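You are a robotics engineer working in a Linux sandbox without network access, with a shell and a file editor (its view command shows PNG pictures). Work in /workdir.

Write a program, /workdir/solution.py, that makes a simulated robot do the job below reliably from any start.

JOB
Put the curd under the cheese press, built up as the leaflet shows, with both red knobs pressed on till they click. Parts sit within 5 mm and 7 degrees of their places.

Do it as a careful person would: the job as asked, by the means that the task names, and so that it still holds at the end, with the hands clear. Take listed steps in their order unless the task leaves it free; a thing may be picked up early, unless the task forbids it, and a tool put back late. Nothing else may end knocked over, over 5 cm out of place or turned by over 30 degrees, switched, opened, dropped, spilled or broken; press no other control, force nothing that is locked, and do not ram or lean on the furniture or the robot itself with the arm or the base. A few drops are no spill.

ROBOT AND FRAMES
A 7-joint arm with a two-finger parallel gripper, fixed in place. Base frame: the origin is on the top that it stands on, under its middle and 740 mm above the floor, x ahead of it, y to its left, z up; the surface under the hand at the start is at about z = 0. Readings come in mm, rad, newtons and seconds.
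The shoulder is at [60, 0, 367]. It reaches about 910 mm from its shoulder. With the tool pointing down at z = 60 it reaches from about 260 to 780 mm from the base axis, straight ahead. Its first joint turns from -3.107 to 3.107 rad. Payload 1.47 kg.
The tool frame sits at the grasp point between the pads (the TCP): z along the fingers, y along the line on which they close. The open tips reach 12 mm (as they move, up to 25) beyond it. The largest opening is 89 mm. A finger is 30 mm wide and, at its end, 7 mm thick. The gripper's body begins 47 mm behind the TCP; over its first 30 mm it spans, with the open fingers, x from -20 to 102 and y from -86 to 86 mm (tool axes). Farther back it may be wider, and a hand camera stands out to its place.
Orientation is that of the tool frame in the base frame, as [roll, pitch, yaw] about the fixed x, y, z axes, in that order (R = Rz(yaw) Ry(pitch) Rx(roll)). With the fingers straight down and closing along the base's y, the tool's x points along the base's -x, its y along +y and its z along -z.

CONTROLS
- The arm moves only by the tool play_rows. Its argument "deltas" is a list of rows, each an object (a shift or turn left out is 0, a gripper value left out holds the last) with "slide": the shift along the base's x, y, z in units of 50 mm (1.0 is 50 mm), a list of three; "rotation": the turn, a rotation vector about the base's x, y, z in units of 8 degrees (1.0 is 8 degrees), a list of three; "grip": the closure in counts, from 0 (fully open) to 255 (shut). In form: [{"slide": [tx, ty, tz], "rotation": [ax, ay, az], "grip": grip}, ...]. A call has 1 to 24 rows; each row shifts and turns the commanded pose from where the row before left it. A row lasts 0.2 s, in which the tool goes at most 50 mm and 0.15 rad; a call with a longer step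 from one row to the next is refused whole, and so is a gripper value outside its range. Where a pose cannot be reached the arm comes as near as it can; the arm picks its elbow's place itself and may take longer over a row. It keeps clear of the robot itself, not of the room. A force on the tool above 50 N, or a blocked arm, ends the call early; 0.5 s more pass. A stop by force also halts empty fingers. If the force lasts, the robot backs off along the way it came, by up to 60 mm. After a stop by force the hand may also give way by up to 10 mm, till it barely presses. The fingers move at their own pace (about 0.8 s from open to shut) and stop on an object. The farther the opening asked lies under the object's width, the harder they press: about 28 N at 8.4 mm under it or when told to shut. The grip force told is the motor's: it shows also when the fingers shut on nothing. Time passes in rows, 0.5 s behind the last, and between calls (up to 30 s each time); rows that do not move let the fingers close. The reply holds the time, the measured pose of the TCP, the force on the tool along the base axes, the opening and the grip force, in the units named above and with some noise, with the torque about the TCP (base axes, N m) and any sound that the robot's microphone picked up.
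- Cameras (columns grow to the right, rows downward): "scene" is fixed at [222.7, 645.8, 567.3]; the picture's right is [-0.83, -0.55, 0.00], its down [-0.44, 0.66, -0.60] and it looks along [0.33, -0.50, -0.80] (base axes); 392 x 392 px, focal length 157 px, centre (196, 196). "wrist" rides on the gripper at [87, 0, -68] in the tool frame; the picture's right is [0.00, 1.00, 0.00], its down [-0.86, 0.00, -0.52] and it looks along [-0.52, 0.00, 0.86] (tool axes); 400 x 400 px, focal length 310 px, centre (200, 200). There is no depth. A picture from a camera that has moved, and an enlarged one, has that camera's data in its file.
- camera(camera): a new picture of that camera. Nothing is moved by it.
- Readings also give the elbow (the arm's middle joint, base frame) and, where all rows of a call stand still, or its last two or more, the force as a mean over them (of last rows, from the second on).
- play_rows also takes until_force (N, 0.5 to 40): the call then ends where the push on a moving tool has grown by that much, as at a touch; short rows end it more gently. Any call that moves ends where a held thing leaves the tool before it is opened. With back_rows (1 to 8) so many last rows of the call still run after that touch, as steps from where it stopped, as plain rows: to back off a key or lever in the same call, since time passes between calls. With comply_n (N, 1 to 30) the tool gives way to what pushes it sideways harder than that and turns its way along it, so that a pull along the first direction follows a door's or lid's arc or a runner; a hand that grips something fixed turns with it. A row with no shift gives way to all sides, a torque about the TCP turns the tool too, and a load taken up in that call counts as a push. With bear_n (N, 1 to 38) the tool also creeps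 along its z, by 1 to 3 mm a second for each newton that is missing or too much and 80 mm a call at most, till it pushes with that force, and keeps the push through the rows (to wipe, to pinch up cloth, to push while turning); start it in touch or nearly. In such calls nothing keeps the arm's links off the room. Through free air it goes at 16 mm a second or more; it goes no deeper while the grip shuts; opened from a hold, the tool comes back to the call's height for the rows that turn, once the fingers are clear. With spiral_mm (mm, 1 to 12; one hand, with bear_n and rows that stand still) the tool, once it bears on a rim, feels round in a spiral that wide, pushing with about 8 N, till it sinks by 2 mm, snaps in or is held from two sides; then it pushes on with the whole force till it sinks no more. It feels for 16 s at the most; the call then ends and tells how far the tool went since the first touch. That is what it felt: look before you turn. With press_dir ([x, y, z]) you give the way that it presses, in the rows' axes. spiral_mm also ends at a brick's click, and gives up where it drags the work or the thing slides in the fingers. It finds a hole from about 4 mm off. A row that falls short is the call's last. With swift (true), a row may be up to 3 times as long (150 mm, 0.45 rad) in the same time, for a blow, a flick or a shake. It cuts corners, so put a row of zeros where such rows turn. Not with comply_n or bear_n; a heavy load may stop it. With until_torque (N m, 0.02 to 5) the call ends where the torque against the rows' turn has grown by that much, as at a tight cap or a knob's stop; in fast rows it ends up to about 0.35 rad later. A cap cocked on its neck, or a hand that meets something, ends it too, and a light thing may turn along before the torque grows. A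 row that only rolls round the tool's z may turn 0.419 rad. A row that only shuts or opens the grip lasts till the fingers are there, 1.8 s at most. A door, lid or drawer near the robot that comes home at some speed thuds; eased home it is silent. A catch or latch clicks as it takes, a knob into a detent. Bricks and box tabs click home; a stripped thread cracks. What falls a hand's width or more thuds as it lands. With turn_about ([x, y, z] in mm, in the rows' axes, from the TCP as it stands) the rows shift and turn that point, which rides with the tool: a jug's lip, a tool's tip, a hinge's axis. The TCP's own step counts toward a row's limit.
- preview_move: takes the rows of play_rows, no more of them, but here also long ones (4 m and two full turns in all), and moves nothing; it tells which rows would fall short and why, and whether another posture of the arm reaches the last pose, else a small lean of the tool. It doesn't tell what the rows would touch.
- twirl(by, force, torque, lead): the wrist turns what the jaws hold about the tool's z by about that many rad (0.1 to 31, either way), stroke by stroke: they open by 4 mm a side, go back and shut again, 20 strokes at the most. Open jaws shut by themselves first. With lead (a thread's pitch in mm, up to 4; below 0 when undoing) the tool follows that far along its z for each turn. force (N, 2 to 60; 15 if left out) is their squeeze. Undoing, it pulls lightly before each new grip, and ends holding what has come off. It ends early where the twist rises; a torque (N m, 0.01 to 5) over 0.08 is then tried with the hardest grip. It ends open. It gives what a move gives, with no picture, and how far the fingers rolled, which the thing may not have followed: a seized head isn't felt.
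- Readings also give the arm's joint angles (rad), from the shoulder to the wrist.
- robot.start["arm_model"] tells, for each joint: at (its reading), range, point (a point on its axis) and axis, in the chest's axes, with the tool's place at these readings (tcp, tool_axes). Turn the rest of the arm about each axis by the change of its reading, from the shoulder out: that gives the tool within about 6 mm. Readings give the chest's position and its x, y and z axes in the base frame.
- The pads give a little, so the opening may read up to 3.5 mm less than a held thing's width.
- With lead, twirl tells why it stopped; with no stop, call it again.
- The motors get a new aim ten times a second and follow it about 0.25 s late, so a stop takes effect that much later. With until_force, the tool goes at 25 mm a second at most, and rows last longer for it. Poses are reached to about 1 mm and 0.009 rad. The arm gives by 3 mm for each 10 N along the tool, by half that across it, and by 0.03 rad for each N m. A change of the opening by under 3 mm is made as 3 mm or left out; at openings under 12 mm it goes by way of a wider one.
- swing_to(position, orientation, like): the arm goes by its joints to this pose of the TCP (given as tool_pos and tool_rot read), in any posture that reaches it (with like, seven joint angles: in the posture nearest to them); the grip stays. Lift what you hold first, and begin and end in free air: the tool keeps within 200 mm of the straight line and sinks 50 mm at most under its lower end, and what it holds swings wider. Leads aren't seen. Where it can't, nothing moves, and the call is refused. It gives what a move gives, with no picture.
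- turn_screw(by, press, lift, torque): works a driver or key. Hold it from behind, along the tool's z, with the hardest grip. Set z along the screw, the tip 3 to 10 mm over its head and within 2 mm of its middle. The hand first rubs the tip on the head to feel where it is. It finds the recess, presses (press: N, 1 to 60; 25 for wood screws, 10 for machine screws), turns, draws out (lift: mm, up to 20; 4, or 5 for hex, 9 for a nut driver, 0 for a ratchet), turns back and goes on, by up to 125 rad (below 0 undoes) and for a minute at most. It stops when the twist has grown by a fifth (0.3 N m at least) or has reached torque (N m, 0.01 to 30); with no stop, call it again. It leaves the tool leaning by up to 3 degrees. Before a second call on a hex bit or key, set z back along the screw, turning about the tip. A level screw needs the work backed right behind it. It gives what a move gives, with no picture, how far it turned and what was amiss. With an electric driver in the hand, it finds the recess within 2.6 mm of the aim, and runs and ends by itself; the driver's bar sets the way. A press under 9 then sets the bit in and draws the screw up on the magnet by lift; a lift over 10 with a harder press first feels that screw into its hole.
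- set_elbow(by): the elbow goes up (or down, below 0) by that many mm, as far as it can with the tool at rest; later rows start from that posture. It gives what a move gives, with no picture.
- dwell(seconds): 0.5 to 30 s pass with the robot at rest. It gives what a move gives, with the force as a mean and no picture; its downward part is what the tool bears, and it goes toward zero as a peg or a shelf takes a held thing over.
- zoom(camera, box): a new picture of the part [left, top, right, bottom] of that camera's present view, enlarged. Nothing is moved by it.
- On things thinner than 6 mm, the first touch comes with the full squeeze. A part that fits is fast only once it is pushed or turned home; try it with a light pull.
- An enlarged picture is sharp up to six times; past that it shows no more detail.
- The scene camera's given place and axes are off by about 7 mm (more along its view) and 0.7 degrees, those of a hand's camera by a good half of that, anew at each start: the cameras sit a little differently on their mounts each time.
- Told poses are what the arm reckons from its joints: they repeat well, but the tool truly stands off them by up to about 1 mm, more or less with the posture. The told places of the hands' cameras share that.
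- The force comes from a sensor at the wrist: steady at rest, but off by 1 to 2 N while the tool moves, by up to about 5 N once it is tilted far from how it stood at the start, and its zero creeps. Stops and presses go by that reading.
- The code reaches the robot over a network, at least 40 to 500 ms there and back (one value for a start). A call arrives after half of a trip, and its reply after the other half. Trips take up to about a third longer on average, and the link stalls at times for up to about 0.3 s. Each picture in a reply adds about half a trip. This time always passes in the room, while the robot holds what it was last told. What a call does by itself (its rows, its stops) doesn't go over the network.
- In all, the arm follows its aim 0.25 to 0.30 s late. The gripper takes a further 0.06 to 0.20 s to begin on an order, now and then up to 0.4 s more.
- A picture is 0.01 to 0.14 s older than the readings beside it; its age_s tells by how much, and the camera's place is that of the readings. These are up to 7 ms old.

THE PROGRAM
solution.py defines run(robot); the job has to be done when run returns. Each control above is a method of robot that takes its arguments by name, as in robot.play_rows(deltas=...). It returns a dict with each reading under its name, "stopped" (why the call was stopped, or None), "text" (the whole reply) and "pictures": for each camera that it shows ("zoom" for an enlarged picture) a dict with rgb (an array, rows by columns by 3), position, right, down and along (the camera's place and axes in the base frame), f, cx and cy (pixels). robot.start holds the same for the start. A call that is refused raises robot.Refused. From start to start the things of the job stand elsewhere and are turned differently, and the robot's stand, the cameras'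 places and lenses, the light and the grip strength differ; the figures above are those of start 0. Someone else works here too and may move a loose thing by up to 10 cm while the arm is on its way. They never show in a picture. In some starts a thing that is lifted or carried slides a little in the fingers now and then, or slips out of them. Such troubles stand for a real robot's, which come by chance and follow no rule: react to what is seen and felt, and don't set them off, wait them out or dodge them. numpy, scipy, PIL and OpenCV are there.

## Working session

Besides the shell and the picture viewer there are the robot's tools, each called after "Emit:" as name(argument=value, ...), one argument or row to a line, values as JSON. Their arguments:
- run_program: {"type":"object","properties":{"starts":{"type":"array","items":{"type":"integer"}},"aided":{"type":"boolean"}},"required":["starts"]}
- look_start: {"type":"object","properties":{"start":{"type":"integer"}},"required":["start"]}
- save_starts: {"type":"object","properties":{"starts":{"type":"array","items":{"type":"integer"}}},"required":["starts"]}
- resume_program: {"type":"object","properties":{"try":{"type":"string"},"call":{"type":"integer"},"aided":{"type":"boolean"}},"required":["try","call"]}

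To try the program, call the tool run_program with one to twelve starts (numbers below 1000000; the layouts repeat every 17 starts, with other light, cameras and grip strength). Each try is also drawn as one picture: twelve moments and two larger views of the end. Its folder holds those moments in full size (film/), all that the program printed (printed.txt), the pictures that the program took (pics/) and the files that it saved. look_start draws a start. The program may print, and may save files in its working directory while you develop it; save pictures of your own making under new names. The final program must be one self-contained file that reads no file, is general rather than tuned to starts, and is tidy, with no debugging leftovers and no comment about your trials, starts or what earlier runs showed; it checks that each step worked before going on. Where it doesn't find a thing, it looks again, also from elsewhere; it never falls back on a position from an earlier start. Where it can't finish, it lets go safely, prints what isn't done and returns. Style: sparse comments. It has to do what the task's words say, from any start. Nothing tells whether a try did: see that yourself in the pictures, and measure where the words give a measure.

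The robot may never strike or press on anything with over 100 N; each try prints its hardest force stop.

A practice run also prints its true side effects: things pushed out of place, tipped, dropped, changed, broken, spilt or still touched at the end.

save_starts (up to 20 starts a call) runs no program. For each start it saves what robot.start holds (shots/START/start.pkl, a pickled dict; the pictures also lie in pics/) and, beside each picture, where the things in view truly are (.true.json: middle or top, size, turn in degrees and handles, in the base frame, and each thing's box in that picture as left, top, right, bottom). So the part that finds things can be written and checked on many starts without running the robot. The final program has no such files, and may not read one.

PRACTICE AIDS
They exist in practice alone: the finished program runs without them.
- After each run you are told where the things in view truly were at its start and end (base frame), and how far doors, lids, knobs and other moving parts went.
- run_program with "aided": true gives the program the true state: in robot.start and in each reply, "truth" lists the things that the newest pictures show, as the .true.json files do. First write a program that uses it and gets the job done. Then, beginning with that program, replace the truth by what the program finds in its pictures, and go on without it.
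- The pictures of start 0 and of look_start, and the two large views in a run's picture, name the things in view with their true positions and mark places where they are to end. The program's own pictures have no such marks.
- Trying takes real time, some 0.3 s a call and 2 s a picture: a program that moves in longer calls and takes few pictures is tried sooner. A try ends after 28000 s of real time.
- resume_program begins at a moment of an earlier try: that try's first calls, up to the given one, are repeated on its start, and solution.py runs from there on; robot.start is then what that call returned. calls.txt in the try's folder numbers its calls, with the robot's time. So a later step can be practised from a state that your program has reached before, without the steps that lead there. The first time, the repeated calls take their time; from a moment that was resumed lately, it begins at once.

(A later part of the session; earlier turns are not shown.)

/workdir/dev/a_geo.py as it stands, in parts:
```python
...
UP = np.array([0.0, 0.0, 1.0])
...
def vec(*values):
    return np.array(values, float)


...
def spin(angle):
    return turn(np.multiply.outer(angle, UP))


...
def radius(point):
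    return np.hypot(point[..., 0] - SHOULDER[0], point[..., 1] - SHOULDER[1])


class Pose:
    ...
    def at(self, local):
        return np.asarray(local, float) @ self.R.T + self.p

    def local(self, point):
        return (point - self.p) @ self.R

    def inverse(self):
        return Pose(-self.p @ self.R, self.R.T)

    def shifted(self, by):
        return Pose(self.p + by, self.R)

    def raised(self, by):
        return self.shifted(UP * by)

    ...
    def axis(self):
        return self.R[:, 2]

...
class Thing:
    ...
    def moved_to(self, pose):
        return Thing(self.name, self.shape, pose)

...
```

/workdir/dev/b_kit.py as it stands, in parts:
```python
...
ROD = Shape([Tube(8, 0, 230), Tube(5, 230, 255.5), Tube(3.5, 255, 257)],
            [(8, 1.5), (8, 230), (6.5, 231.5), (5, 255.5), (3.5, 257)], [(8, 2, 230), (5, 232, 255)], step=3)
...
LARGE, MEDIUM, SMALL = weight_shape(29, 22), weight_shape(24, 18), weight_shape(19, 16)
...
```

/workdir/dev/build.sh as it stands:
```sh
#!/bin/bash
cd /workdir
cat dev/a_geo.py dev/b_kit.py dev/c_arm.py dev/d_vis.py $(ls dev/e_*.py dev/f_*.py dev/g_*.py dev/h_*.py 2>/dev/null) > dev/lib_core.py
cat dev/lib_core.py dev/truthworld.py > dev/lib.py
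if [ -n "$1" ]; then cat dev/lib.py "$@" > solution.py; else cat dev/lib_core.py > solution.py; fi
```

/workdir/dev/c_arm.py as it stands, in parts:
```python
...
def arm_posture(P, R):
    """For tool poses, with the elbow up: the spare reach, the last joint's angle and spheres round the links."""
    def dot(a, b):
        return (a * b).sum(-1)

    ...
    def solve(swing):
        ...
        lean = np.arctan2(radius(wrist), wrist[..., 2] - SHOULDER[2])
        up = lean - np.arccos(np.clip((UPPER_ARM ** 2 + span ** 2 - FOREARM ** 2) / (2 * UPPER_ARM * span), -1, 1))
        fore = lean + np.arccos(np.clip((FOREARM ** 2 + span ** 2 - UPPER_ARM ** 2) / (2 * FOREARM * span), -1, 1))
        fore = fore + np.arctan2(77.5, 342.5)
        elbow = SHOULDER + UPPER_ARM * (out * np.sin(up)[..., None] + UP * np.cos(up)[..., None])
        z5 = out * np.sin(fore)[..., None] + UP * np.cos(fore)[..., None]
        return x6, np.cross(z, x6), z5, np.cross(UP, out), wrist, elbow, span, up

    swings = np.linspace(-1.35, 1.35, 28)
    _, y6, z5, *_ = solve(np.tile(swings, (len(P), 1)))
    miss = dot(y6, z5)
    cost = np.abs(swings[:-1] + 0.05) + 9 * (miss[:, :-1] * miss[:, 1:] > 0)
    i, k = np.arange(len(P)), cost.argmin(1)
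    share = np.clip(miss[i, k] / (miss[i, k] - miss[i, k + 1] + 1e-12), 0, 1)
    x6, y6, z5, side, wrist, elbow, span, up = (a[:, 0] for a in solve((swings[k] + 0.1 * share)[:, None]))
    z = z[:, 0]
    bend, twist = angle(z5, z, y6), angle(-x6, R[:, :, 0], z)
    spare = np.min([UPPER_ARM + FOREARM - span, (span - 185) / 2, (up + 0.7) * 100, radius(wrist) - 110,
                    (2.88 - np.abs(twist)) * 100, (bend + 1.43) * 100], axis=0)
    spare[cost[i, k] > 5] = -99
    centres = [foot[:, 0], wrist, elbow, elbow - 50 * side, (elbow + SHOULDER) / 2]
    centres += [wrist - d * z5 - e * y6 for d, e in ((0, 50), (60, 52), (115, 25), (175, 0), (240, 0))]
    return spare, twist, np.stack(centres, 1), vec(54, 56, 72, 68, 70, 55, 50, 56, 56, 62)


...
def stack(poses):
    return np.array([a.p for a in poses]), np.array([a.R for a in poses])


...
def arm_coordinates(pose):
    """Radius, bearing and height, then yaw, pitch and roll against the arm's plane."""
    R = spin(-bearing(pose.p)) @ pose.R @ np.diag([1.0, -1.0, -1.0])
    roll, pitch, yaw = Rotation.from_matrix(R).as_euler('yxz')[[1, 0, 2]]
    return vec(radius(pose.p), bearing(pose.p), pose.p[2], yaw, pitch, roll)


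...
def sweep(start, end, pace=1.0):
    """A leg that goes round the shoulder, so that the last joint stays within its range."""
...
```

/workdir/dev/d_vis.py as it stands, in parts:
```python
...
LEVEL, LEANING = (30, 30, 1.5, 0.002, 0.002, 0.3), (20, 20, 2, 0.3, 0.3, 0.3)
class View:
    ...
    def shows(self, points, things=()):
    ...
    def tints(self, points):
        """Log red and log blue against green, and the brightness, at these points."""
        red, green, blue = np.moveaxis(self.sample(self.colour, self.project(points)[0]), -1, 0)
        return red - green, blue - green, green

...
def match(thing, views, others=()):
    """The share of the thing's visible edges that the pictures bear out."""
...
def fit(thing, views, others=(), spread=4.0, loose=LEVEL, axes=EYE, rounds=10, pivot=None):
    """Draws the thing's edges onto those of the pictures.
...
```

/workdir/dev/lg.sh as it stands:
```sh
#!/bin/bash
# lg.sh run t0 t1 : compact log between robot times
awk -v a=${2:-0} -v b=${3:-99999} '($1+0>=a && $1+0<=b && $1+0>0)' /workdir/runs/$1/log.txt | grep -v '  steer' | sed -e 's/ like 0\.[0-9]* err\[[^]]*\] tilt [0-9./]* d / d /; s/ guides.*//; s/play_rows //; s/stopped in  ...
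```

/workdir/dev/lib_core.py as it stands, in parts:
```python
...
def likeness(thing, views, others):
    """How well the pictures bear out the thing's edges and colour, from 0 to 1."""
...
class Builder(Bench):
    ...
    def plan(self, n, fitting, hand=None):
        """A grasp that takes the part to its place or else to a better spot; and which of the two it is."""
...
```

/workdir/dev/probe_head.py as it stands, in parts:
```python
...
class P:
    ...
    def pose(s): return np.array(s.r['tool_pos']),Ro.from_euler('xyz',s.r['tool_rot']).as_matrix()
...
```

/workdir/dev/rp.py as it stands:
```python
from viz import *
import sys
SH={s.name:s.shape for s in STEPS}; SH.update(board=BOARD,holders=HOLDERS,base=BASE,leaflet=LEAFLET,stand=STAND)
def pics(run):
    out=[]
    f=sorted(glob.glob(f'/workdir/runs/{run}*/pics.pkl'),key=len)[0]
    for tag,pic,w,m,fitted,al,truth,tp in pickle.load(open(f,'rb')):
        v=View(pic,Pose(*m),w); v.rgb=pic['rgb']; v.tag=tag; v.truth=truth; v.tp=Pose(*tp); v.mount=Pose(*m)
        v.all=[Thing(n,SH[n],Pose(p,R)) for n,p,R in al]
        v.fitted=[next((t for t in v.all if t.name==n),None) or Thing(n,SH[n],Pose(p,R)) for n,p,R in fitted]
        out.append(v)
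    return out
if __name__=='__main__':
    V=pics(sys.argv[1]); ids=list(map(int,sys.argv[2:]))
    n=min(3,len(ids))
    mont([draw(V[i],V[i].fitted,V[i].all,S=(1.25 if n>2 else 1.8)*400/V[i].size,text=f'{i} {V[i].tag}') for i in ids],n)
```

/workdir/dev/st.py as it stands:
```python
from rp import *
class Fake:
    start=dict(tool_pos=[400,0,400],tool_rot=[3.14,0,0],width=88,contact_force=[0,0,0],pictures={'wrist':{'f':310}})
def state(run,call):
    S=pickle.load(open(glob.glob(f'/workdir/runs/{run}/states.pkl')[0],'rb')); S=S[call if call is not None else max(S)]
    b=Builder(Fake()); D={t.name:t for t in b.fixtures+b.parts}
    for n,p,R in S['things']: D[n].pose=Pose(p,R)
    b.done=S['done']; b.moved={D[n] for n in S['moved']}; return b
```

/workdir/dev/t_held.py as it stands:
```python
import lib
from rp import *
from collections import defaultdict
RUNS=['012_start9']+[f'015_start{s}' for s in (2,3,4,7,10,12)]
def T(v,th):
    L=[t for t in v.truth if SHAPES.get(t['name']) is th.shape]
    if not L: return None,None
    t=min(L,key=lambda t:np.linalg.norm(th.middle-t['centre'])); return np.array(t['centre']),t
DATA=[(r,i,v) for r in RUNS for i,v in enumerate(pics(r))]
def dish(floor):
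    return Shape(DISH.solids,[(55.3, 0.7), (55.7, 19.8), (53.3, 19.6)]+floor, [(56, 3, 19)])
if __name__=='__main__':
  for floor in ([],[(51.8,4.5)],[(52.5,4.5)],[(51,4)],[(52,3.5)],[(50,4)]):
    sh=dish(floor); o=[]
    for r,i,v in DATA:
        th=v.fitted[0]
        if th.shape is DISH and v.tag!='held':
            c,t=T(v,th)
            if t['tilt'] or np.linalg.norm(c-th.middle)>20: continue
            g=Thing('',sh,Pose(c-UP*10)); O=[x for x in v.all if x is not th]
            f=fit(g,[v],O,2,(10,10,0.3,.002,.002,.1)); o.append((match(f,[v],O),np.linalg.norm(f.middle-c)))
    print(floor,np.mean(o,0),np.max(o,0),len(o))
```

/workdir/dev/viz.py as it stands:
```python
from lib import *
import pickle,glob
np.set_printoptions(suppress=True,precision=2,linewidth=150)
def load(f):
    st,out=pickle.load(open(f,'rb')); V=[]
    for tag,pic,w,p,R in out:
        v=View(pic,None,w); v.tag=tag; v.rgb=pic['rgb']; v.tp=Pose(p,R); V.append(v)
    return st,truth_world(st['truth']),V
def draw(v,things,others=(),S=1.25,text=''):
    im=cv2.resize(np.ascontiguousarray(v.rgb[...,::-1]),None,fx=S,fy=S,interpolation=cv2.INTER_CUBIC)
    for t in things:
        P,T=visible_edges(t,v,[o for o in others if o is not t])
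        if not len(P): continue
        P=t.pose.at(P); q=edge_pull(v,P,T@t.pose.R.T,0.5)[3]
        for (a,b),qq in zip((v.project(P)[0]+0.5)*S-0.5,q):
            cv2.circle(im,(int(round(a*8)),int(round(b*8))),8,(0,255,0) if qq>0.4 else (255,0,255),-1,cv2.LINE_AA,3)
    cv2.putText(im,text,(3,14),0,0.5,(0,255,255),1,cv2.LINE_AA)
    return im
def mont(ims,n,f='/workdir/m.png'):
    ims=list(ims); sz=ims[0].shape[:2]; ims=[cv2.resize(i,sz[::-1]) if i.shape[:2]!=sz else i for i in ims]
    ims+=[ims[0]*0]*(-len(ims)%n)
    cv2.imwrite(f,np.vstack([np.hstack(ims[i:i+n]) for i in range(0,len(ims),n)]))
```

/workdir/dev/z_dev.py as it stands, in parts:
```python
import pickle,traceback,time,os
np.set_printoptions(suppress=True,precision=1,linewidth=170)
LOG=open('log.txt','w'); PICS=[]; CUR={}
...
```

View /workdir/start0/pics/000_scene.png

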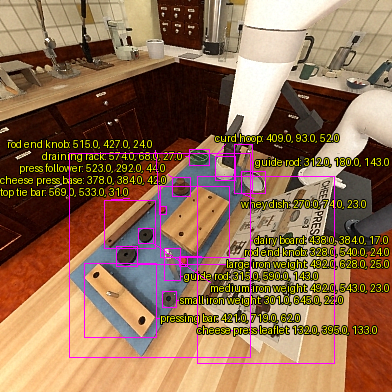

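```bash
cd /workdir/dev; ./build.sh; cat > t7b.py <<'E'
from st import *
b=state('015_start7',166); v=pics('015_start7')[35]; b.parts[7].pose=v.fitted[0].pose
g,d=b.plan(7,True); print(d,g.cost,np.degrees(g.hold.pitch),g.hold.aside,b.board.pose.local(g.goal.p),np.degrees(g.goal.tilt))
b.held=b.parts[7]; ih=g.hold.tool.inverse(); load=ih.at(LARGE.skin); s=g.tool.raised(30); e=g.goal.raised(30)@g.hold.tool
print(arm_coordinates(s),arm_coordinates(e))
r=sweep(s,e,0.75); sp,tw,L,_=arm_posture(*stack(r))
np.set_printoptions(precision=2,suppress=True,linewidth=160)
for p,a,t,l in zip(r,sp,tw,L): print(arm_coordinates(p),round(a,1),round(t,2),l[1].round(),round(radius(l[1])))
E
python t7b.py
```

```text
False 24.1454690902078 -127.50000000000001 -8 [-255.01 -156.99   38.59] 180.0
[821.08  -0.52  69.8    0.06  -0.64  -0.16] [499.27  -1.48  74.01   0.8   -0.92   0.  ]
[818.06  -0.53  69.84   0.07  -0.64  -0.16] 21.5 0.19 [ 585. -312.  224.] 611
[810.83  -0.55  69.94   0.08  -0.65  -0.15] 29.2 0.18 [ 569. -322.  222.] 603
[798.78  -0.59  70.09   0.11  -0.66  -0.15] 41.9 0.14 [ 543. -336.  220.] 589
[786.73  -0.62  70.25   0.14  -0.67  -0.14] 54.9 0.07 [ 518. -346.  217.] 575
[774.67  -0.66  70.41   0.17  -0.68  -0.14] 68.7 -0.21 [ 502. -343.  213.] 559
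[762.62  -0.7   70.57   0.19  -0.69  -0.13] 69.8 -0.94 [ 518. -325.  224.] 561
[750.57  -0.73  70.72   0.22  -0.7   -0.12] 68.9 -1.36 [ 516. -334.  239.] 566
[738.52  -0.77  70.88   0.25  -0.71  -0.12] -99.0 -0.24 [ 421. -375.  207.] 521
[726.46  -0.8   71.04   0.28  -0.72  -0.11] -99.0 -0.26 [ 394. -383.  205.] 508
[714.41  -0.84  71.2    0.3   -0.73  -0.11] 99.2 0.6 [ 342. -447.  217.] 529
[702.36  -0.87  71.35   0.33  -0.74  -0.1 ] 110.0 0.48 [ 314. -446.  211.] 513
[690.31  -0.91  71.51   0.36  -0.75  -0.09] 105.1 0.43 [ 287. -447.  207.] 501
[678.25  -0.95  71.67   0.39  -0.76  -0.09] 100.5 0.39 [ 260. -448.  204.] 491
[666.2   -0.98  71.83   0.42  -0.77  -0.08] 96.2 0.36 [ 233. -448.  201.] 481
[654.15  -1.02  71.98   0.44  -0.78  -0.08] 92.0 0.34 [ 206. -448.  198.] 471
[642.1   -1.05  72.14   0.47  -0.79  -0.07] 88.0 0.32 [ 180. -446.  195.] 462
[630.04  -1.09  72.3    0.5   -0.8   -0.06] 84.3 0.3 [ 154. -444.  193.] 454
[617.99  -1.12  72.46   0.53  -0.81  -0.06] 80.6 0.28 [ 129. -440.  190.] 446
[605.94  -1.16  72.61   0.56  -0.82  -0.05] 77.2 0.27 [ 104. -436.  187.] 438
[593.89  -1.2   72.77   0.58  -0.83  -0.05] 73.9 0.25 [  79. -430.  185.] 431
[581.83  -1.23  72.93   0.61  -0.84  -0.04] 70.9 0.23 [  56. -424.  182.] 424
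[569.78  -1.27  73.09   0.64  -0.86  -0.03] 67.9 0.22 [  32. -416.  180.] 417
[557.73  -1.3   73.24   0.67  -0.87  -0.03] 65.2 0.2 [  10. -408.  177.] 411
[545.68  -1.34  73.4    0.69  -0.88  -0.02] 62.6 0.19 [ -12. -398.  174.] 405
[533.62  -1.38  73.56   0.72  -0.89  -0.02] 60.1 0.18 [ -33. -388.  172.] 399
[521.57  -1.41  73.72   0.75  -0.9   -0.01] 57.8 0.16 [ -53. -377.  169.] 393
[509.52  -1.45  73.88   0.78  -0.91  -0.01] 55.7 0.15 [ -73. -365.  167.] 388
[502.29  -1.47  73.97   0.79  -0.91  -0.  ] 54.5 0.14 [ -84. -358.  165.] 386
[499.27  -1.48  74.01   0.8   -0.92   0.  ] 54.0 0.14 [ -89. -354.  165.] 384
```

```bash
cd /workdir/dev; cp c_arm.py /tmp/c_arm_old.py; python - <<'E'
s=open('c_arm.py').read()
old=s[s.index("    swings = np.linspace(-1.35, 1.35, 28)"):s.index("    z = z[:, 0]\n")]
new='''    swings = np.linspace(-1.35, 1.35, 19)
    _, y6, z5, *_ = solve(np.tile(swings, (len(P), 1)))
    cost = dot(y6, z5) ** 2 + (0.15 * swings) ** 2
    i, k = np.arange(len(P)), cost[:, 1:-1].argmin(1) + 1
    before, here, after = cost[i, k - 1], cost[i, k], cost[i, k + 1]
    share = np.clip(0.5 * (before - after) / (before + after - 2 * here + 1e-12), -1, 1)
    x6, y6, z5, side, wrist, elbow, span, up = (a[:, 0] for a in solve((swings[k] + 0.15 * share)[:, None]))
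'''
s=s.replace(old,new)
s=s.replace("""(2.88 - np.abs(twist)) * 100, (bend + 1.43) * 100], axis=0)
    spare[cost[i, k] > 5] = -99
""","""(2.88 - np.abs(twist)) * 100, (bend + 1.43) * 100, (0.3 - np.abs(dot(y6, z5))) * 200], axis=0)
""")
open('c_arm.py','w').write(s)
E
./build.sh; python t7b.py | cut -c1-100; head -30 ../runs/015_start7/calls.txt | cut -c1-250
```

```text
False 24.108107892601616 -119.99999999999999 -11 [-255.01 -156.99   38.59] 180.0
[822.41  -0.52  68.62  -0.2   -0.82  -0.22] [500.17  -1.48  73.68   0.8   -1.05  -0.  ]
[819.5   -0.53  68.66  -0.19  -0.82  -0.22] 19.6 1.09 [ 592. -303.  223.] 613
[812.52  -0.55  68.77  -0.17  -0.82  -0.22] 25.3 1.15 [ 578. -317.  225.] 607
[800.89  -0.58  68.96  -0.14  -0.83  -0.21] 34.5 1.24 [ 553. -339.  229.] 599
[789.26  -0.62  69.14  -0.1   -0.84  -0.2 ] 23.2 -0.69 [ 583. -256.  178.] 582
[777.62  -0.65  69.32  -0.06  -0.85  -0.19] 39.7 -0.7 [ 556. -271.  177.] 565
[765.99  -0.69  69.5   -0.03  -0.86  -0.19] 49.7 -0.59 [ 521. -289.  174.] 544
[754.36  -0.72  69.69   0.01  -0.87  -0.18] 54.8 -0.46 [ 485. -307.  170.] 524
[742.72  -0.76  69.87   0.05  -0.87  -0.17] 57.4 -0.35 [ 451. -323.  168.] 507
[731.09  -0.79  70.05   0.08  -0.88  -0.16] 59.0 -0.27 [ 418. -338.  166.] 492
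[719.46  -0.82  70.23   0.12  -0.89  -0.15] 59.9 -0.2 [ 386. -350.  164.] 479
[707.82  -0.86  70.42   0.15  -0.9   -0.14] 59.4 -0.15 [ 356. -361.  163.] 467
[696.19  -0.89  70.6    0.19  -0.91  -0.14] 59.0 -0.11 [ 326. -371.  161.] 456
[684.56  -0.93  70.78   0.23  -0.92  -0.13] 58.6 -0.08 [ 297. -378.  160.] 446
[672.92  -0.96  70.96   0.26  -0.92  -0.12] 58.3 -0.06 [ 269. -384.  158.] 437
[661.29  -1.    71.15   0.3   -0.93  -0.11] 58.2 -0.04 [ 241. -389.  156.] 429
[649.66  -1.03  71.33   0.33  -0.94  -0.1 ] 58.0 -0.02 [ 213. -393.  155.] 421
[638.02  -1.07  71.51   0.37  -0.95  -0.1 ] 57.6 -0.02 [ 186. -395.  153.] 414
[626.39  -1.1   71.7    0.41  -0.96  -0.09] 57.5 -0.01 [ 160. -396.  151.] 408
[614.76  -1.14  71.88   0.44  -0.97  -0.08] 57.4 0.0 [ 134. -396.  150.] 402
[603.12  -1.17  72.06   0.48  -0.97  -0.07] 54.9 0.0 [ 108. -394.  148.] 397
[591.49  -1.2   72.24   0.52  -0.98  -0.06] 52.5 0.0 [  84. -392.  146.] 392
[579.86  -1.24  72.43   0.55  -0.99  -0.06] 50.4 0.01 [  59. -388.  144.] 388
[568.22  -1.27  72.61   0.59  -1.    -0.05] 48.4 0.01 [  36. -384.  142.] 385
[556.59  -1.31  72.79   0.62  -1.01  -0.04] 46.5 0.01 [  13. -379.  140.] 382
[544.96  -1.34  72.97   0.66  -1.02  -0.03] 44.8 0.01 [ -10. -372.  139.] 379
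[533.32  -1.38  73.16   0.7   -1.02  -0.02] 43.3 0.01 [ -32. -366.  137.] 377
[521.69  -1.41  73.34   0.73  -1.03  -0.01] 41.8 0.01 [ -53. -358.  135.] 375
[510.06  -1.45  73.52   0.77  -1.04  -0.01] 40.5 0.02 [ -73. -349.  133.] 374
[503.08  -1.47  73.63   0.79  -1.05  -0.  ] 39.8 0.02 [ -85. -344.  132.] 373
[500.17  -1.48  73.68   0.8   -1.05  -0.  ] 39.5 0.02 [ -90. -341.  131.] 373
1 0.8 s play_rows
2 4.7 s play_rows
3 7.6 s play_rows
4 7.7 s camera
5 10.3 s play_rows
6 10.4 s camera
7 12.8 s play_rows
8 12.9 s camera
9 15.3 s play_rows
10 15.4 s camera
11 17.8 s play_rows
12 17.9 s camera
13 21.3 s play_rows
14 21.5 s camera
15 55.6 s play_rows
16 55.7 s camera
17 59.7 s play_rows
18 59.8 s camera
19 63.2 s play_rows
20 63.4 s camera
21 67.3 s play_rows
22 68.7 s set_elbow
23 68.8 s camera
24 71.7 s play_rows
25 77.2 s play_rows
26 80.3 s play_rows
27 80.4 s zoom
28 81.8 s play_rows
29 85.3 s play_rows
30 85.4 s zoom
```

```bash
cd /workdir/dev; for s in 2 10; do echo == $s; ./lg.sh 015_start$s 0 9999 170 | head -42; done; cat t_held2.py
```

```text
== 2
 72.6 survey mount [-0.3 1.6 2. ] [] [('first knob', [138.0, -232.0, 15.0], 142), ('second knob', [403.0, -77.0, 16.0], 23)]
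 72.6 PICK whey dish #25
 90.1 confirm True pic0 like 0.65 err[-0.6 0.5 -0.9] tilt 0.1/0
 98.8 picked #35 direct=True cost 9 pitch -22 aside 0 width 4.5 force [0.2 -0.2 -1.5]
 109.0 held True pic1 like 0.52 err[-5.3 4.6 -2. ] tilt 2.0/2 d [-2.8 0.2 1.8] [0.3 -1.9 -0.1]
 110.7 held True pic2 like 0.46 err[-9.8 8.9 -5.5] tilt 1.1/3 d [-5.1 0.1 4.7] [0.4 -0.9 -0.1]
 112.0 held True pic3 like 0.54 err[-1.9 1.3 -0.7] tilt 3.3/4 d [9. 0.1 -7.5] [0.1 3.2 -0. ]
 116.2 # 47 row 13: touch F [-0.2, 0.1, 0.3] w 4.5
 119.5 inserted [0.8 -0.4 -0.5] [-0.2 0.1 0.3]
 122.5 offset 1.8 pic4 like 0.66 err[-1.3 0.5 0.5] tilt 0.6/0 off [-1.6 -0.5 0.5]
 122.5 PICK draining rack #50
 128.8 confirm True pic5 like 0.83 err[-1. 0.9 -1.4] tilt 0.1/0
 137.3 picked #59 direct=True cost 19 pitch 30 aside 0 width 6.1 force [-0.1 0. -0.5]
 146.8 held True pic6 like 0.48 err[-1.6 0.5 -0.7] tilt 0.8/1 d [-6.1 0.4 -5.3] [-0.4 -0.4 -1.6]
 146.8 TROUBLE #63 it sits badly in the fingers ['fit_part', 'g', 'insert', 'line_up']
 156.1 held True pic7 d [-0.8 0. 0.2] [-0.4 0.1 -1.1]
 157.5 # 69 row 12: touch F [0.3, -0.2, 0.5] w 6.1
 163.5 set aside at [-348.3 -114.8 16.1] 0
 163.5 PICK draining rack #71
 165.8 confirm True pic8 like 0.84 err[-1.2 1. -1.1] tilt 0.4/0
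 168.6 confirm True pic9 like 0.83 err[-1.3 1.2 -1.3] tilt 0.4/0
 177.6 picked #83 direct=True cost 19 pitch 30 aside 0 width 6.1 force [-0.3 -0.2 -0.6]
 187.0 held True pic10 like 0.40 err[2.3 1.5 -9.7] tilt 13.5/2 d [-8.5 0.2 3.8] [0.2 13.5 -0.5]
 189.4 held True pic11 like 0.43 err[-1.3 1. -1.8] tilt 11.6/13 d [3.1 0.2 -7.5] [-0. -12. 0.8]
 189.4 TROUBLE #89 it sits badly in the fingers ['fit_part', 'g', 'insert', 'line_up']
 197.3 held True pic12 d [0.2 0. -0.1] [-0.2 0.4 0.5]
 198.6 # 95 row 13: touch F [0.2, 0.2, 0.8] w 6.1
 204.9 set aside at [-347.1 -115.6 16.2] 0
 204.9 PICK draining rack #97
 208.0 confirm True pic13 like 0.84 err[-1.3 0.2 -1.3] tilt 0.4/0
 216.4 picked #106 direct=True cost 20 pitch 30 aside 0 width 6.1 force [0. -0.1 -0.7]
 225.9 held True pic14 like 0.48 err[-1.6 0.3 0.1] tilt 1.6/2 d [-6.7 0.3 -5.1] [-0.5 -0.4 -2.2]
 225.9 TROUBLE #110 it sits badly in the fingers ['fit_part', 'g', 'insert', 'line_up']
 237.2 held True pic15 d [-1.1 0.3 0.1] [-0.2 0.4 -0.9]
 238.5 # 117 row 13: touch F [0.2, 0.0, 0.6] w 6.1
 244.9 set aside at [-347.2 -115.6 16.1] 0
 244.9 PICK draining rack #119
 248.3 confirm True pic16 like 0.84 err[-1.2 1.2 -1.2] tilt 0.3/0
 251.1 confirm True pic17 like 0.83 err[-1. 1.2 -0.9] tilt 0.3/0
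 258.6 picked #130 direct=True cost 21 pitch 30 aside 0 width 6.1 force [-0.1 -0.2 -0.6]
 268.3 held True pic18 like 0.39 err[-2.1 1.4 -4.8] tilt 2.9/2 d [-6.2 0.2 -1.4] [0. -2.4 2.4]
 268.3 TROUBLE #134 it sits badly in the fingers ['fit_part', 'g', 'insert', 'line_up']
== 10
 67.6 survey mount [2.3 -1.8 -7.1] [] [('first knob', [264.0, -51.0, 26.0], 0), ('second knob', [413.0, -108.0, 15.0], 91)]
 67.6 PICK whey dish #24
 78.1 confirm True pic0 like 0.69 err[0.2 0.5 -0.5] tilt 0.1/0
 86.6 picked #33 direct=True cost 13 pitch 38 aside 0 width 4.0 force [-0.9 -0.1 -0.9]
 96.6 held True pic1 like 0.51 err[1.6 0.6 1.5] tilt 25.9/2 d [-2.8 0.1 -6.5] [0.3 -25.6 0.4]
 96.6 TROUBLE #37 it sits badly in the fingers ['fit_part', 'g', 'insert', 'line_up']
 106.7 held True pic2 d [-11.3 0. 13.3] [0.1 25.1 0.1]
 116.6 set aside at [-376.9 10.2 16.9] 0
 116.6 PICK whey dish #45
 119.8 confirm True pic3 like 0.51 err[2.9 0.5 -6.4] tilt 0.2/0
 123.4 confirm True pic4 like 0.54 err[0.8 -1.4 -5.7] tilt 0.2/0
 131.8 picked #56 direct=True cost 14 pitch 38 aside 0 width 2.8 force [-0.7 -0.2 -0.5]
 141.8 held True pic5 like 0.54 err[-2.2 1.2 -13.6] tilt 7.2/0 d [-13.3 -0.1 -0.2] [0.1 -7.3 0. ]
 144.1 held True pic6 like 0.58 err[-1.2 -0.1 -14.5] tilt 2.4/7 d [-0.7 -0.1 -0.3] [0. 2.6 0. ]
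 145.6 held True pic7 like 0.61 err[-1.4 0.3 -15.4] tilt 0.7/5 d [-0.1 -0. 1. ] [0.1 0.8 0.1]
 150.8 inserted [-0. 0.2 -5.5] [-1.1 -0.1 -0.8]
 153.8 offset 5.3 pic8 like 0.57 err[-0.6 -1. -6.2] tilt 5.4/0 off [-1.3 -1.6 -4.9]
 153.8 TROUBLE #70 it does not sit in its place ['<module>', 'run', 'build', 'fit_part']
 153.8 PICK whey dish #70
 160.0 confirm True pic9 like 0.61 err[-1.6 0. -5. ] tilt 3.8/0
 165.5 confirm True pic10 like 0.68 err[0.3 0.3 -3. ] tilt 1.9/0
 169.4 confirm True pic11 like 0.70 err[-0.3 0.2 -1.1] tilt 1.9/0
 179.0 picked #85 direct=True cost 7 pitch 0 aside 0 width 4.3 force [-0.5 0. -0.9]
 180.3 held True pic12 like 0.64 err[0. -0.9 -1.2] tilt 0.8/0 d [-0.4 -0.1 1.5] [0.1 0.9 0. ]
 181.8 held True pic13 like 0.66 err[0.2 -1.3 -0.5] tilt 0.1/0 d [-0.3 -0.1 -0.1] [0.1 -0.1 -0. ]
 184.6 # 93 row 12: touch F [-0.7, 0.3, 0.9] w 4.3
 187.7 inserted [1.1 0.1 0.4] [-0.7 0.3 0.9]
 190.9 offset 1.9 pic14 like 0.72 err[0.6 -0.2 -0.3] tilt 0.4/0 off [1.6 -0.5 1. ]
 190.9 PICK draining rack #96
 195.2 confirm True pic15 like 0.81 err[-0.1 0.1 -1.9] tilt 0.0/0
 204.4 picked #105 direct=True cost 15 pitch 15 aside 0 width 6.8 force [-0.5 -0.2 -0.3]
 210.7 held True pic16 like 0.73 err[0.3 0.3 -1.7] tilt 0.4/0 d [-0.2 -0.7 -0.8] [0.1 0.1 0.2]
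 210.7 TROUBLE #108 it sits badly in the fingers ['fit_part', 'g', 'insert', 'line_up']
 218.2 held True pic17 d [-0. -0.1 0.4] [0.1 -0.4 0. ]
 219.2 # 114 row 13: touch F [-0.2, -0.3, 0.9] w 6.8
 225.4 set aside at [-224.9 -209.6 15.7] 0
 225.4 PICK draining rack #116
 227.4 confirm True pic18 like 0.81 err[0.8 -0.1 -2.2] tilt 0.5/0
 235.1 picked #123 direct=True cost 15 pitch 15 aside 0 width 6.8 force [-0.4 -0.6 -0.4]
 241.4 held True pic19 like 0.73 err[0.8 0.5 -1.9] tilt 1.0/1 d [0.2 -0.7 -0.7] [0.2 0.6 -0.2]
 241.4 TROUBLE #126 it sits badly in the fingers ['fit_part', 'g', 'insert', 'line_up']
 248.8 held True pic20 d [-0.4 -0. -0.2] [-0.1 -0.5 -0. ]
from t_held import *
import time
rng=np.random.default_rng(0)
slide=float(sys.argv[1]); only=sys.argv[2:] 
res=defaultdict(list)
for k,(r,i,v) in enumerate(DATA):
    th=v.fitted[0]
    if v.tag!='held' or (only and not any(o in th.name for o in only)): continue
    views=[v]
    if th.shape is ROD:
        if DATA[k-1][2].tag!='held' or not np.allclose(DATA[k-1][2].tp.p,v.tp.p) : continue
        views=[DATA[k-1][2],v]
    c,t=T(v,th)
    if t is None or t['tilt']%180>4 : continue
    R=th.pose.R; ax=R[:,2]; R=leaning_to(ax*np.sign(ax[2])).T@R
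    if not th.shape.round: R=spin(wrap(2*(np.radians(t['yaw'])-np.arctan2(R[1,0],R[0,0])))/2)@R
    true=Pose(c-R@th.shape.middle,R); P=v.tp.at((0,0,18)); pinch=true.local(P)
    h=v.tp.R[:,1]; lv=unit(np.cross(h,UP))
    if th.shape is ROD: true=th.pose; pinch=true.local(P)
    ang=rng.normal()*(0.01+0.007*slide); d=lv*rng.normal()*(0.6+0.1*slide)+UP*(rng.normal()*0.5+slide)
    R2=turn(h*ang)@true.R; g=th.moved_to(Pose(P+d-R2@pinch,R2))
    t0=time.time(); sc,f=find_held(g,pinch,v.tp,views,[x for x in v.all if x is not th])
    e=(f.middle-c) if th.shape is not ROD else f.pose.p-th.pose.p
    res[th.name].append((np.hypot(*e[:2]),abs(e[2]),abs(np.degrees(min(f.pose.tilt,np.pi-f.pose.tilt))-t['tilt']%180),sc,time.time()-t0))
    if np.hypot(*e[:2])>2.2: print(r,i,th.name,e,np.degrees(f.pose.tilt).round(1),t['tilt'],round(sc,2))
for k,a in res.items(): print(f'{k:18}',len(a),np.mean(a,0),np.max(a,0)[:3],np.min(a,0)[3].round(2))
```

```bash
cd /workdir/dev; cat t_held.py rp.py | head -45; for s in 3 4; do echo == $s; ./lg.sh 015_start$s 0 9999 150 | grep -E "TROUBLE|SEEK|found|left|picked|PICK" | head -40; done
```

```text
import lib
from rp import *
from collections import defaultdict
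RUNS=['012_start9']+[f'015_start{s}' for s in (2,3,4,7,10,12)]
def T(v,th):
    L=[t for t in v.truth if SHAPES.get(t['name']) is th.shape]
    if not L: return None,None
    t=min(L,key=lambda t:np.linalg.norm(th.middle-t['centre'])); return np.array(t['centre']),t
DATA=[(r,i,v) for r in RUNS for i,v in enumerate(pics(r))]
def dish(floor):
    return Shape(DISH.solids,[(55.3, 0.7), (55.7, 19.8), (53.3, 19.6)]+floor, [(56, 3, 19)])
if __name__=='__main__':
  for floor in ([],[(51.8,4.5)],[(52.5,4.5)],[(51,4)],[(52,3.5)],[(50,4)]):
    sh=dish(floor); o=[]
    for r,i,v in DATA:
        th=v.fitted[0]
        if th.shape is DISH and v.tag!='held':
            c,t=T(v,th)
            if t['tilt'] or np.linalg.norm(c-th.middle)>20: continue
            g=Thing('',sh,Pose(c-UP*10)); O=[x for x in v.all if x is not th]
            f=fit(g,[v],O,2,(10,10,0.3,.002,.002,.1)); o.append((match(f,[v],O),np.linalg.norm(f.middle-c)))
    print(floor,np.mean(o,0),np.max(o,0),len(o))
from viz import *
import sys
SH={s.name:s.shape for s in STEPS}; SH.update(board=BOARD,holders=HOLDERS,base=BASE,leaflet=LEAFLET,stand=STAND)
def pics(run):
    out=[]
    f=sorted(glob.glob(f'/workdir/runs/{run}*/pics.pkl'),key=len)[0]
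    for tag,pic,w,m,fitted,al,truth,tp in pickle.load(open(f,'rb')):
        v=View(pic,Pose(*m),w); v.rgb=pic['rgb']; v.tag=tag; v.truth=truth; v.tp=Pose(*tp); v.mount=Pose(*m)
        v.all=[Thing(n,SH[n],Pose(p,R)) for n,p,R in al]
        v.fitted=[next((t for t in v.all if t.name==n),None) or Thing(n,SH[n],Pose(p,R)) for n,p,R in fitted]
        out.append(v)
    return out
if __name__=='__main__':
    V=pics(sys.argv[1]); ids=list(map(int,sys.argv[2:]))
    n=min(3,len(ids))
    mont([draw(V[i],V[i].fitted,V[i].all,S=(1.25 if n>2 else 1.8)*400/V[i].size,text=f'{i} {V[i].tag}') for i in ids],n)
== 3
 69.1 PICK whey dish #22
 88.5 picked #30 direct=True cost 8 pitch -15 aside 0 width 3.6 force [0.7 -0.6 -1.5]
 112.7 PICK draining rack #45
 123.4 # 52 row 5: the held thing left the tool F [0.1, 0.0, -0.2] w 0.0
 124.9 TROUBLE #52 row 5: the held thing left the tool; the commanded pose is now the measured one ['g', 'g', 'pick', 'check']
 124.9 SEEK draining rack
 132.8 found draining rack [496.6 -56. 26.6]
 132.8 PICK draining rack #58
 144.6 picked #65 direct=True cost 6 pitch 0 aside 0 width 4.8 force [0. 0. -0.6]
 162.2 PICK curd hoop #76
 179.4 picked #86 direct=True cost 3 pitch -7 aside 0 width 6.4 force [0.3 -0.1 -2.8]
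 195.9 PICK follower #99
 210.5 picked #108 direct=True cost 4 pitch 0 aside 0 width 35.3 force [0.1 -0.2 -0.5]
 226.2 PICK first guide rod #119
 246.4 picked #130 direct=True cost 4 pitch -15 aside 0 width 16.0 force [0.2 -0.6 -1.2]
 263.2 PICK second guide rod #146
 274.4 SEEK second guide rod
 311.4 found second guide rod [244.3 327. 19.3]
 311.4 TROUBLE #157 there is no way to take it ['g', 'pick', 'approach', 'plan']
 311.4 PICK second guide rod #157
 311.4 TROUBLE #157 there is no way to take it ['g', 'pick', 'approach', 'plan']
 311.4 PICK second guide rod #157
 311.4 TROUBLE #157 there is no way to take it ['g', 'pick', 'approach', 'plan']
 311.4 PICK second guide rod #157
 311.4 TROUBLE #157 there is no way to take it ['g', 'pick', 'approach', 'plan']
 311.4 PICK second guide rod #157
 311.4 TROUBLE #157 there is no way to take it ['g', 'pick', 'approach', 'plan']
 311.4 PICK second guide rod #157
 311.4 TROUBLE #157 there is no way to take it ['g', 'pick', 'approach', 'plan']
== 4
 72.7 PICK whey dish #22
 92.0 TROUBLE #30 the fingers missed it ['fit_part', 'g', 'g', 'pick']
 92.0 PICK whey dish #30
 98.8 SEEK whey dish
 111.0 found whey dish [397.1 77.8 22. ]
 127.5 picked #48 direct=True cost 6 pitch 0 aside 0 width 4.3 force [0. 0.3 -1. ]
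 144.6 PICK draining rack #59
 162.0 picked #68 direct=True cost 6 pitch 0 aside 0 width 4.8 force [0.2 -0.1 -0.6]
 162.0 # 69 row 10: the held thing left the tool {'heard': 'thud'} F [0.2, -0.2, -0.2] w 0.0
 164.8 TROUBLE #69 row 10: the held thing left the tool; the commanded pose is now the measured one ['insert', 'carry', 'go', 'check']
 164.8 SEEK draining rack
 173.1 found draining rack [558.2 18. 26.5]
 173.1 PICK draining rack #74
 189.6 picked #83 direct=True cost 6 pitch 0 aside 0 width 4.8 force [-0.2 -0.1 -0.4]
 212.7 PICK curd hoop #96
 229.2 picked #103 direct=True cost 2 pitch 0 aside 0 width 6.5 force [0.1 -0.3 -3.6]
 243.9 PICK follower #112
 260.1 picked #120 direct=True cost 4 pitch 0 aside 0 width 36.0 force [-0.1 -0.1 -0.7]
 274.9 PICK first guide rod #129
 291.8 picked #136 direct=True cost 3 pitch -15 aside 0 width 16.1 force [-0.6 0.3 -1.3]
 310.7 PICK second guide rod #150
 329.0 picked #158 direct=True cost 2 pitch 0 aside 0 width 16.1 force [0. -0.2 -1.3]
 347.1 PICK pressing bar #173
 367.3 picked #183 direct=True cost 7 pitch 22 aside 0 width 10.1 force [0.2 0.1 -1.3]
 391.8 PICK large weight #195
 413.3 picked #205 direct=True cost 10 pitch 7 aside 0 width 57.1 force [0.4 0. -3.8]
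 434.2 PICK medium weight #217
 452.8 picked #225 direct=True cost 9 pitch -7 aside 0 width 47.3 force [0.1 0.1 -2. ]
 474.2 PICK small weight #238
 492.1 picked #248 direct=True cost 9 pitch 15 aside 0 width 36.7 force [0.1 0.2 -1.3]
 509.7 PICK tie bar #258
 519.1 SEEK tie bar
 712.1 found tie bar [572.8 490.6 23.1]
 719.6 SEEK tie bar
1050.0 TROUBLE #391 it was not found ['approach', 'g', 'g', 'seek']
1050.0 PICK tie bar #391
1050.0 SEEK tie bar
1120.0 found tie bar [572.6 493.5 25.8]
1139.3 TROUBLE #430 the fingers missed it ['fit_part', 'g', 'g', 'pick']
1139.3 PICK tie bar #430
```

```bash
cd /workdir/dev; cat > t_conf.py <<'E'
from t_held import *
rng=np.random.default_rng(0); res=defaultdict(list)
for r,i,v in DATA:
    th=v.fitted[0]
    if v.tag not in('confirm','placed'): continue
    c,t=T(v,th)
    if t is None or np.linalg.norm(c-th.middle)>(8 if th.shape is not ROD else 16): continue
    O=[x for x in v.all if x is not th]; lv=LEVEL if abs(th.pose.axis[2])>0.999 else LEANING
    g=th.moved_to(th.pose.shifted(np.r_[rng.normal(size=2)*1.5,0])); f=fit(g,[v],O,4,lv)
    neg=[]
    for a in range(4):
        h=th.moved_to(th.pose.shifted(spin(a*1.57+.5)@vec(min(30,th.shape.reach),0,0))); f2=fit(h,[v],O,4,lv)
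        if np.linalg.norm(f2.middle-h.middle)<5: neg.append(match(f2,[v],O))
    res[th.name[-8:],v.tag].append((match(f,[v],O),likeness(f,[v],O),np.hypot(*(f.middle-c)[:2]),max(neg,default=0)))
for k,a in sorted(res.items()): a=np.array(a); print(k,len(a),'match',np.percentile(a[:,0],[0,50]).round(2),'like',np.percentile(a[:,1],[0,50]).round(2),'err',np.percentile(a[:,2],[50,100]).round(1),'neg',a[:,3].max().round(2))
E
sed -i 's/precision=1/precision=2/' viz.py; python t_conf.py
```

```text
('e weight', 'confirm') 4 match [0.75 0.79] like [0.75 0.79] err [0.7 1.2] neg 0.11
('e weight', 'placed') 3 match [0.71 0.75] like [0.71 0.75] err [0.7 1.1] neg 0.17
('follower', 'confirm') 5 match [0.61 0.62] like [0.61 0.62] err [0.7 1.5] neg 0.11
('follower', 'placed') 5 match [0.66 0.67] like [0.66 0.67] err [0.9 1.1] neg 0.16
('hey dish', 'confirm') 16 match [0.54 0.66] like [0.54 0.66] err [0.7 3.2] neg 0.18
('hey dish', 'placed') 9 match [0.56 0.64] like [0.56 0.63] err [0.8 1.8] neg 0.24
('ing rack', 'confirm') 25 match [0.75 0.81] like [0.75 0.81] err [0.8 2.1] neg 0.25
('ing rack', 'placed') 5 match [0.75 0.77] like [0.75 0.77] err [0.5 1. ] neg 0.17
('l weight', 'confirm') 4 match [0.67 0.76] like [0.67 0.76] err [0.5 1.1] neg 0.22
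('l weight', 'placed') 3 match [0.72 0.74] like [0.72 0.74] err [0.3 0.4] neg 0.2
('m weight', 'confirm') 3 match [0.77 0.8 ] like [0.77 0.8 ] err [0.8 0.9] neg 0.12
('m weight', 'placed') 3 match [0.67 0.73] like [0.67 0.73] err [0.3 0.3] neg 0.18
('ond knob', 'confirm') 5 match [0.79 0.89] like [0.79 0.89] err [0.7 0.8] neg 0.09
('ond knob', 'placed') 3 match [0.78 0.78] like [0.78 0.78] err [0.7 1. ] neg 0.24
('rst knob', 'confirm') 7 match [0.77 0.83] like [0.77 0.83] err [0.9 1.1] neg 0.18
('rst knob', 'placed') 4 match [0.78 0.8 ] like [0.78 0.8 ] err [0.6 0.8] neg 0.17
('sing bar', 'confirm') 4 match [0.65 0.72] like [0.65 0.72] err [0.7 1. ] neg 0.27
('sing bar', 'placed') 4 match [0.61 0.62] like [0.61 0.62] err [0.5 1.2] neg 0.24
('tie bar', 'confirm') 5 match [0.61 0.7 ] like [0.61 0.7 ] err [0.7 1.2] neg 0.57
('tie bar', 'placed') 2 match [0.68 0.71] like [0.68 0.71] err [1.1 1.2] neg 0.43
('uide rod', 'confirm') 10 match [0.42 0.49] like [0.42 0.49] err [1.4 3.1] neg 0.32
('uide rod', 'placed') 18 match [0.34 0.61] like [0.34 0.61] err [0.6 1.5] neg 0.32
('urd hoop', 'confirm') 6 match [0.74 0.77] like [0.74 0.77] err [0.5 1.3] neg 0.15
('urd hoop', 'placed') 5 match [0.68 0.75] like [0.68 0.75] err [0.6 1.1] neg 0.22
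```

```bash
cd /workdir/dev; cat > t_rodtint.py <<'E'
from t_held import *
for r,i,v in DATA:
    th=v.fitted[0]
    if th.shape is ROD and v.tag=='confirm':
        P=th.pose.at(np.outer(np.arange(30,225,15),UP)); s=v.shows(P,[x for x in v.all if x is not th])
        if s.sum()>2:
            a,b,g=v.tints(P[s]); print(r,i,s.sum(),np.percentile(a,[10,50,90]),np.percentile(b,[10,50,90]),np.exp(np.median(g)).round(),np.degrees(th.pose.tilt).round(1))
E
python t_rodtint.py; python rp2.py 015_start3:20 015_start3:21 015_start3:22 015_start12:16 015_start4:17 015_start4:16; cat rp2.py
```

```text
012_start9 17 13 [-0.15 -0.09  0.05] [-0.05  0.05  0.08] 97.0 0.1
012_start9 24 13 [-0.08 -0.01  0.07] [-0.04  0.02  0.06] 107.0 0.1
015_start3 18 13 [-0.14 -0.05  0.08] [-0.1  -0.    0.04] 106.0 0.1
015_start3 25 13 [-0.12 -0.05  0.09] [-0.1   0.02  0.05] 115.0 0.3
015_start3 26 12 [-0.14 -0.13 -0.12] [0.05 0.06 0.06] 105.0 96.4
015_start4 21 13 [-0.15 -0.07  0.08] [-0.08  0.03  0.07] 106.0 0.1
015_start4 28 13 [-0.12 -0.04  0.07] [-0.06  0.03  0.07] 127.0 0.2
015_start7 17 13 [-0.18 -0.1   0.03] [-0.06  0.03  0.07] 118.0 0.1
015_start7 24 13 [-0.13 -0.05  0.06] [-0.07  0.03  0.07] 109.0 0.2
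015_start12 20 13 [-0.11  0.01  0.12] [-0.11 -0.01  0.06] 111.0 0.1
015_start12 27 13 [-0.07  0.    0.1 ] [-0.07  0.    0.04] 128.0 0.2
from rp import *
ims=[];C={}
for a in sys.argv[1:]:
    r,i=a.split(':'); V=C.get(r) or C.setdefault(r,pics(r+'/' if 0 else r)); v=V[int(i)]
    ims.append(draw(v,v.fitted,v.all,S=400/v.size*(1 if len(sys.argv)>7 else 1.25),text=f'{a} {v.tag}'))
mont(ims,4 if len(ims)>6 else 3)
```

```bash
cd /workdir/dev; python rp2.py 015_start3:18 015_start3:25 015_start3:26 015_start12:20 015_start12:27 015_start4:21
```

```text
(no output)
```

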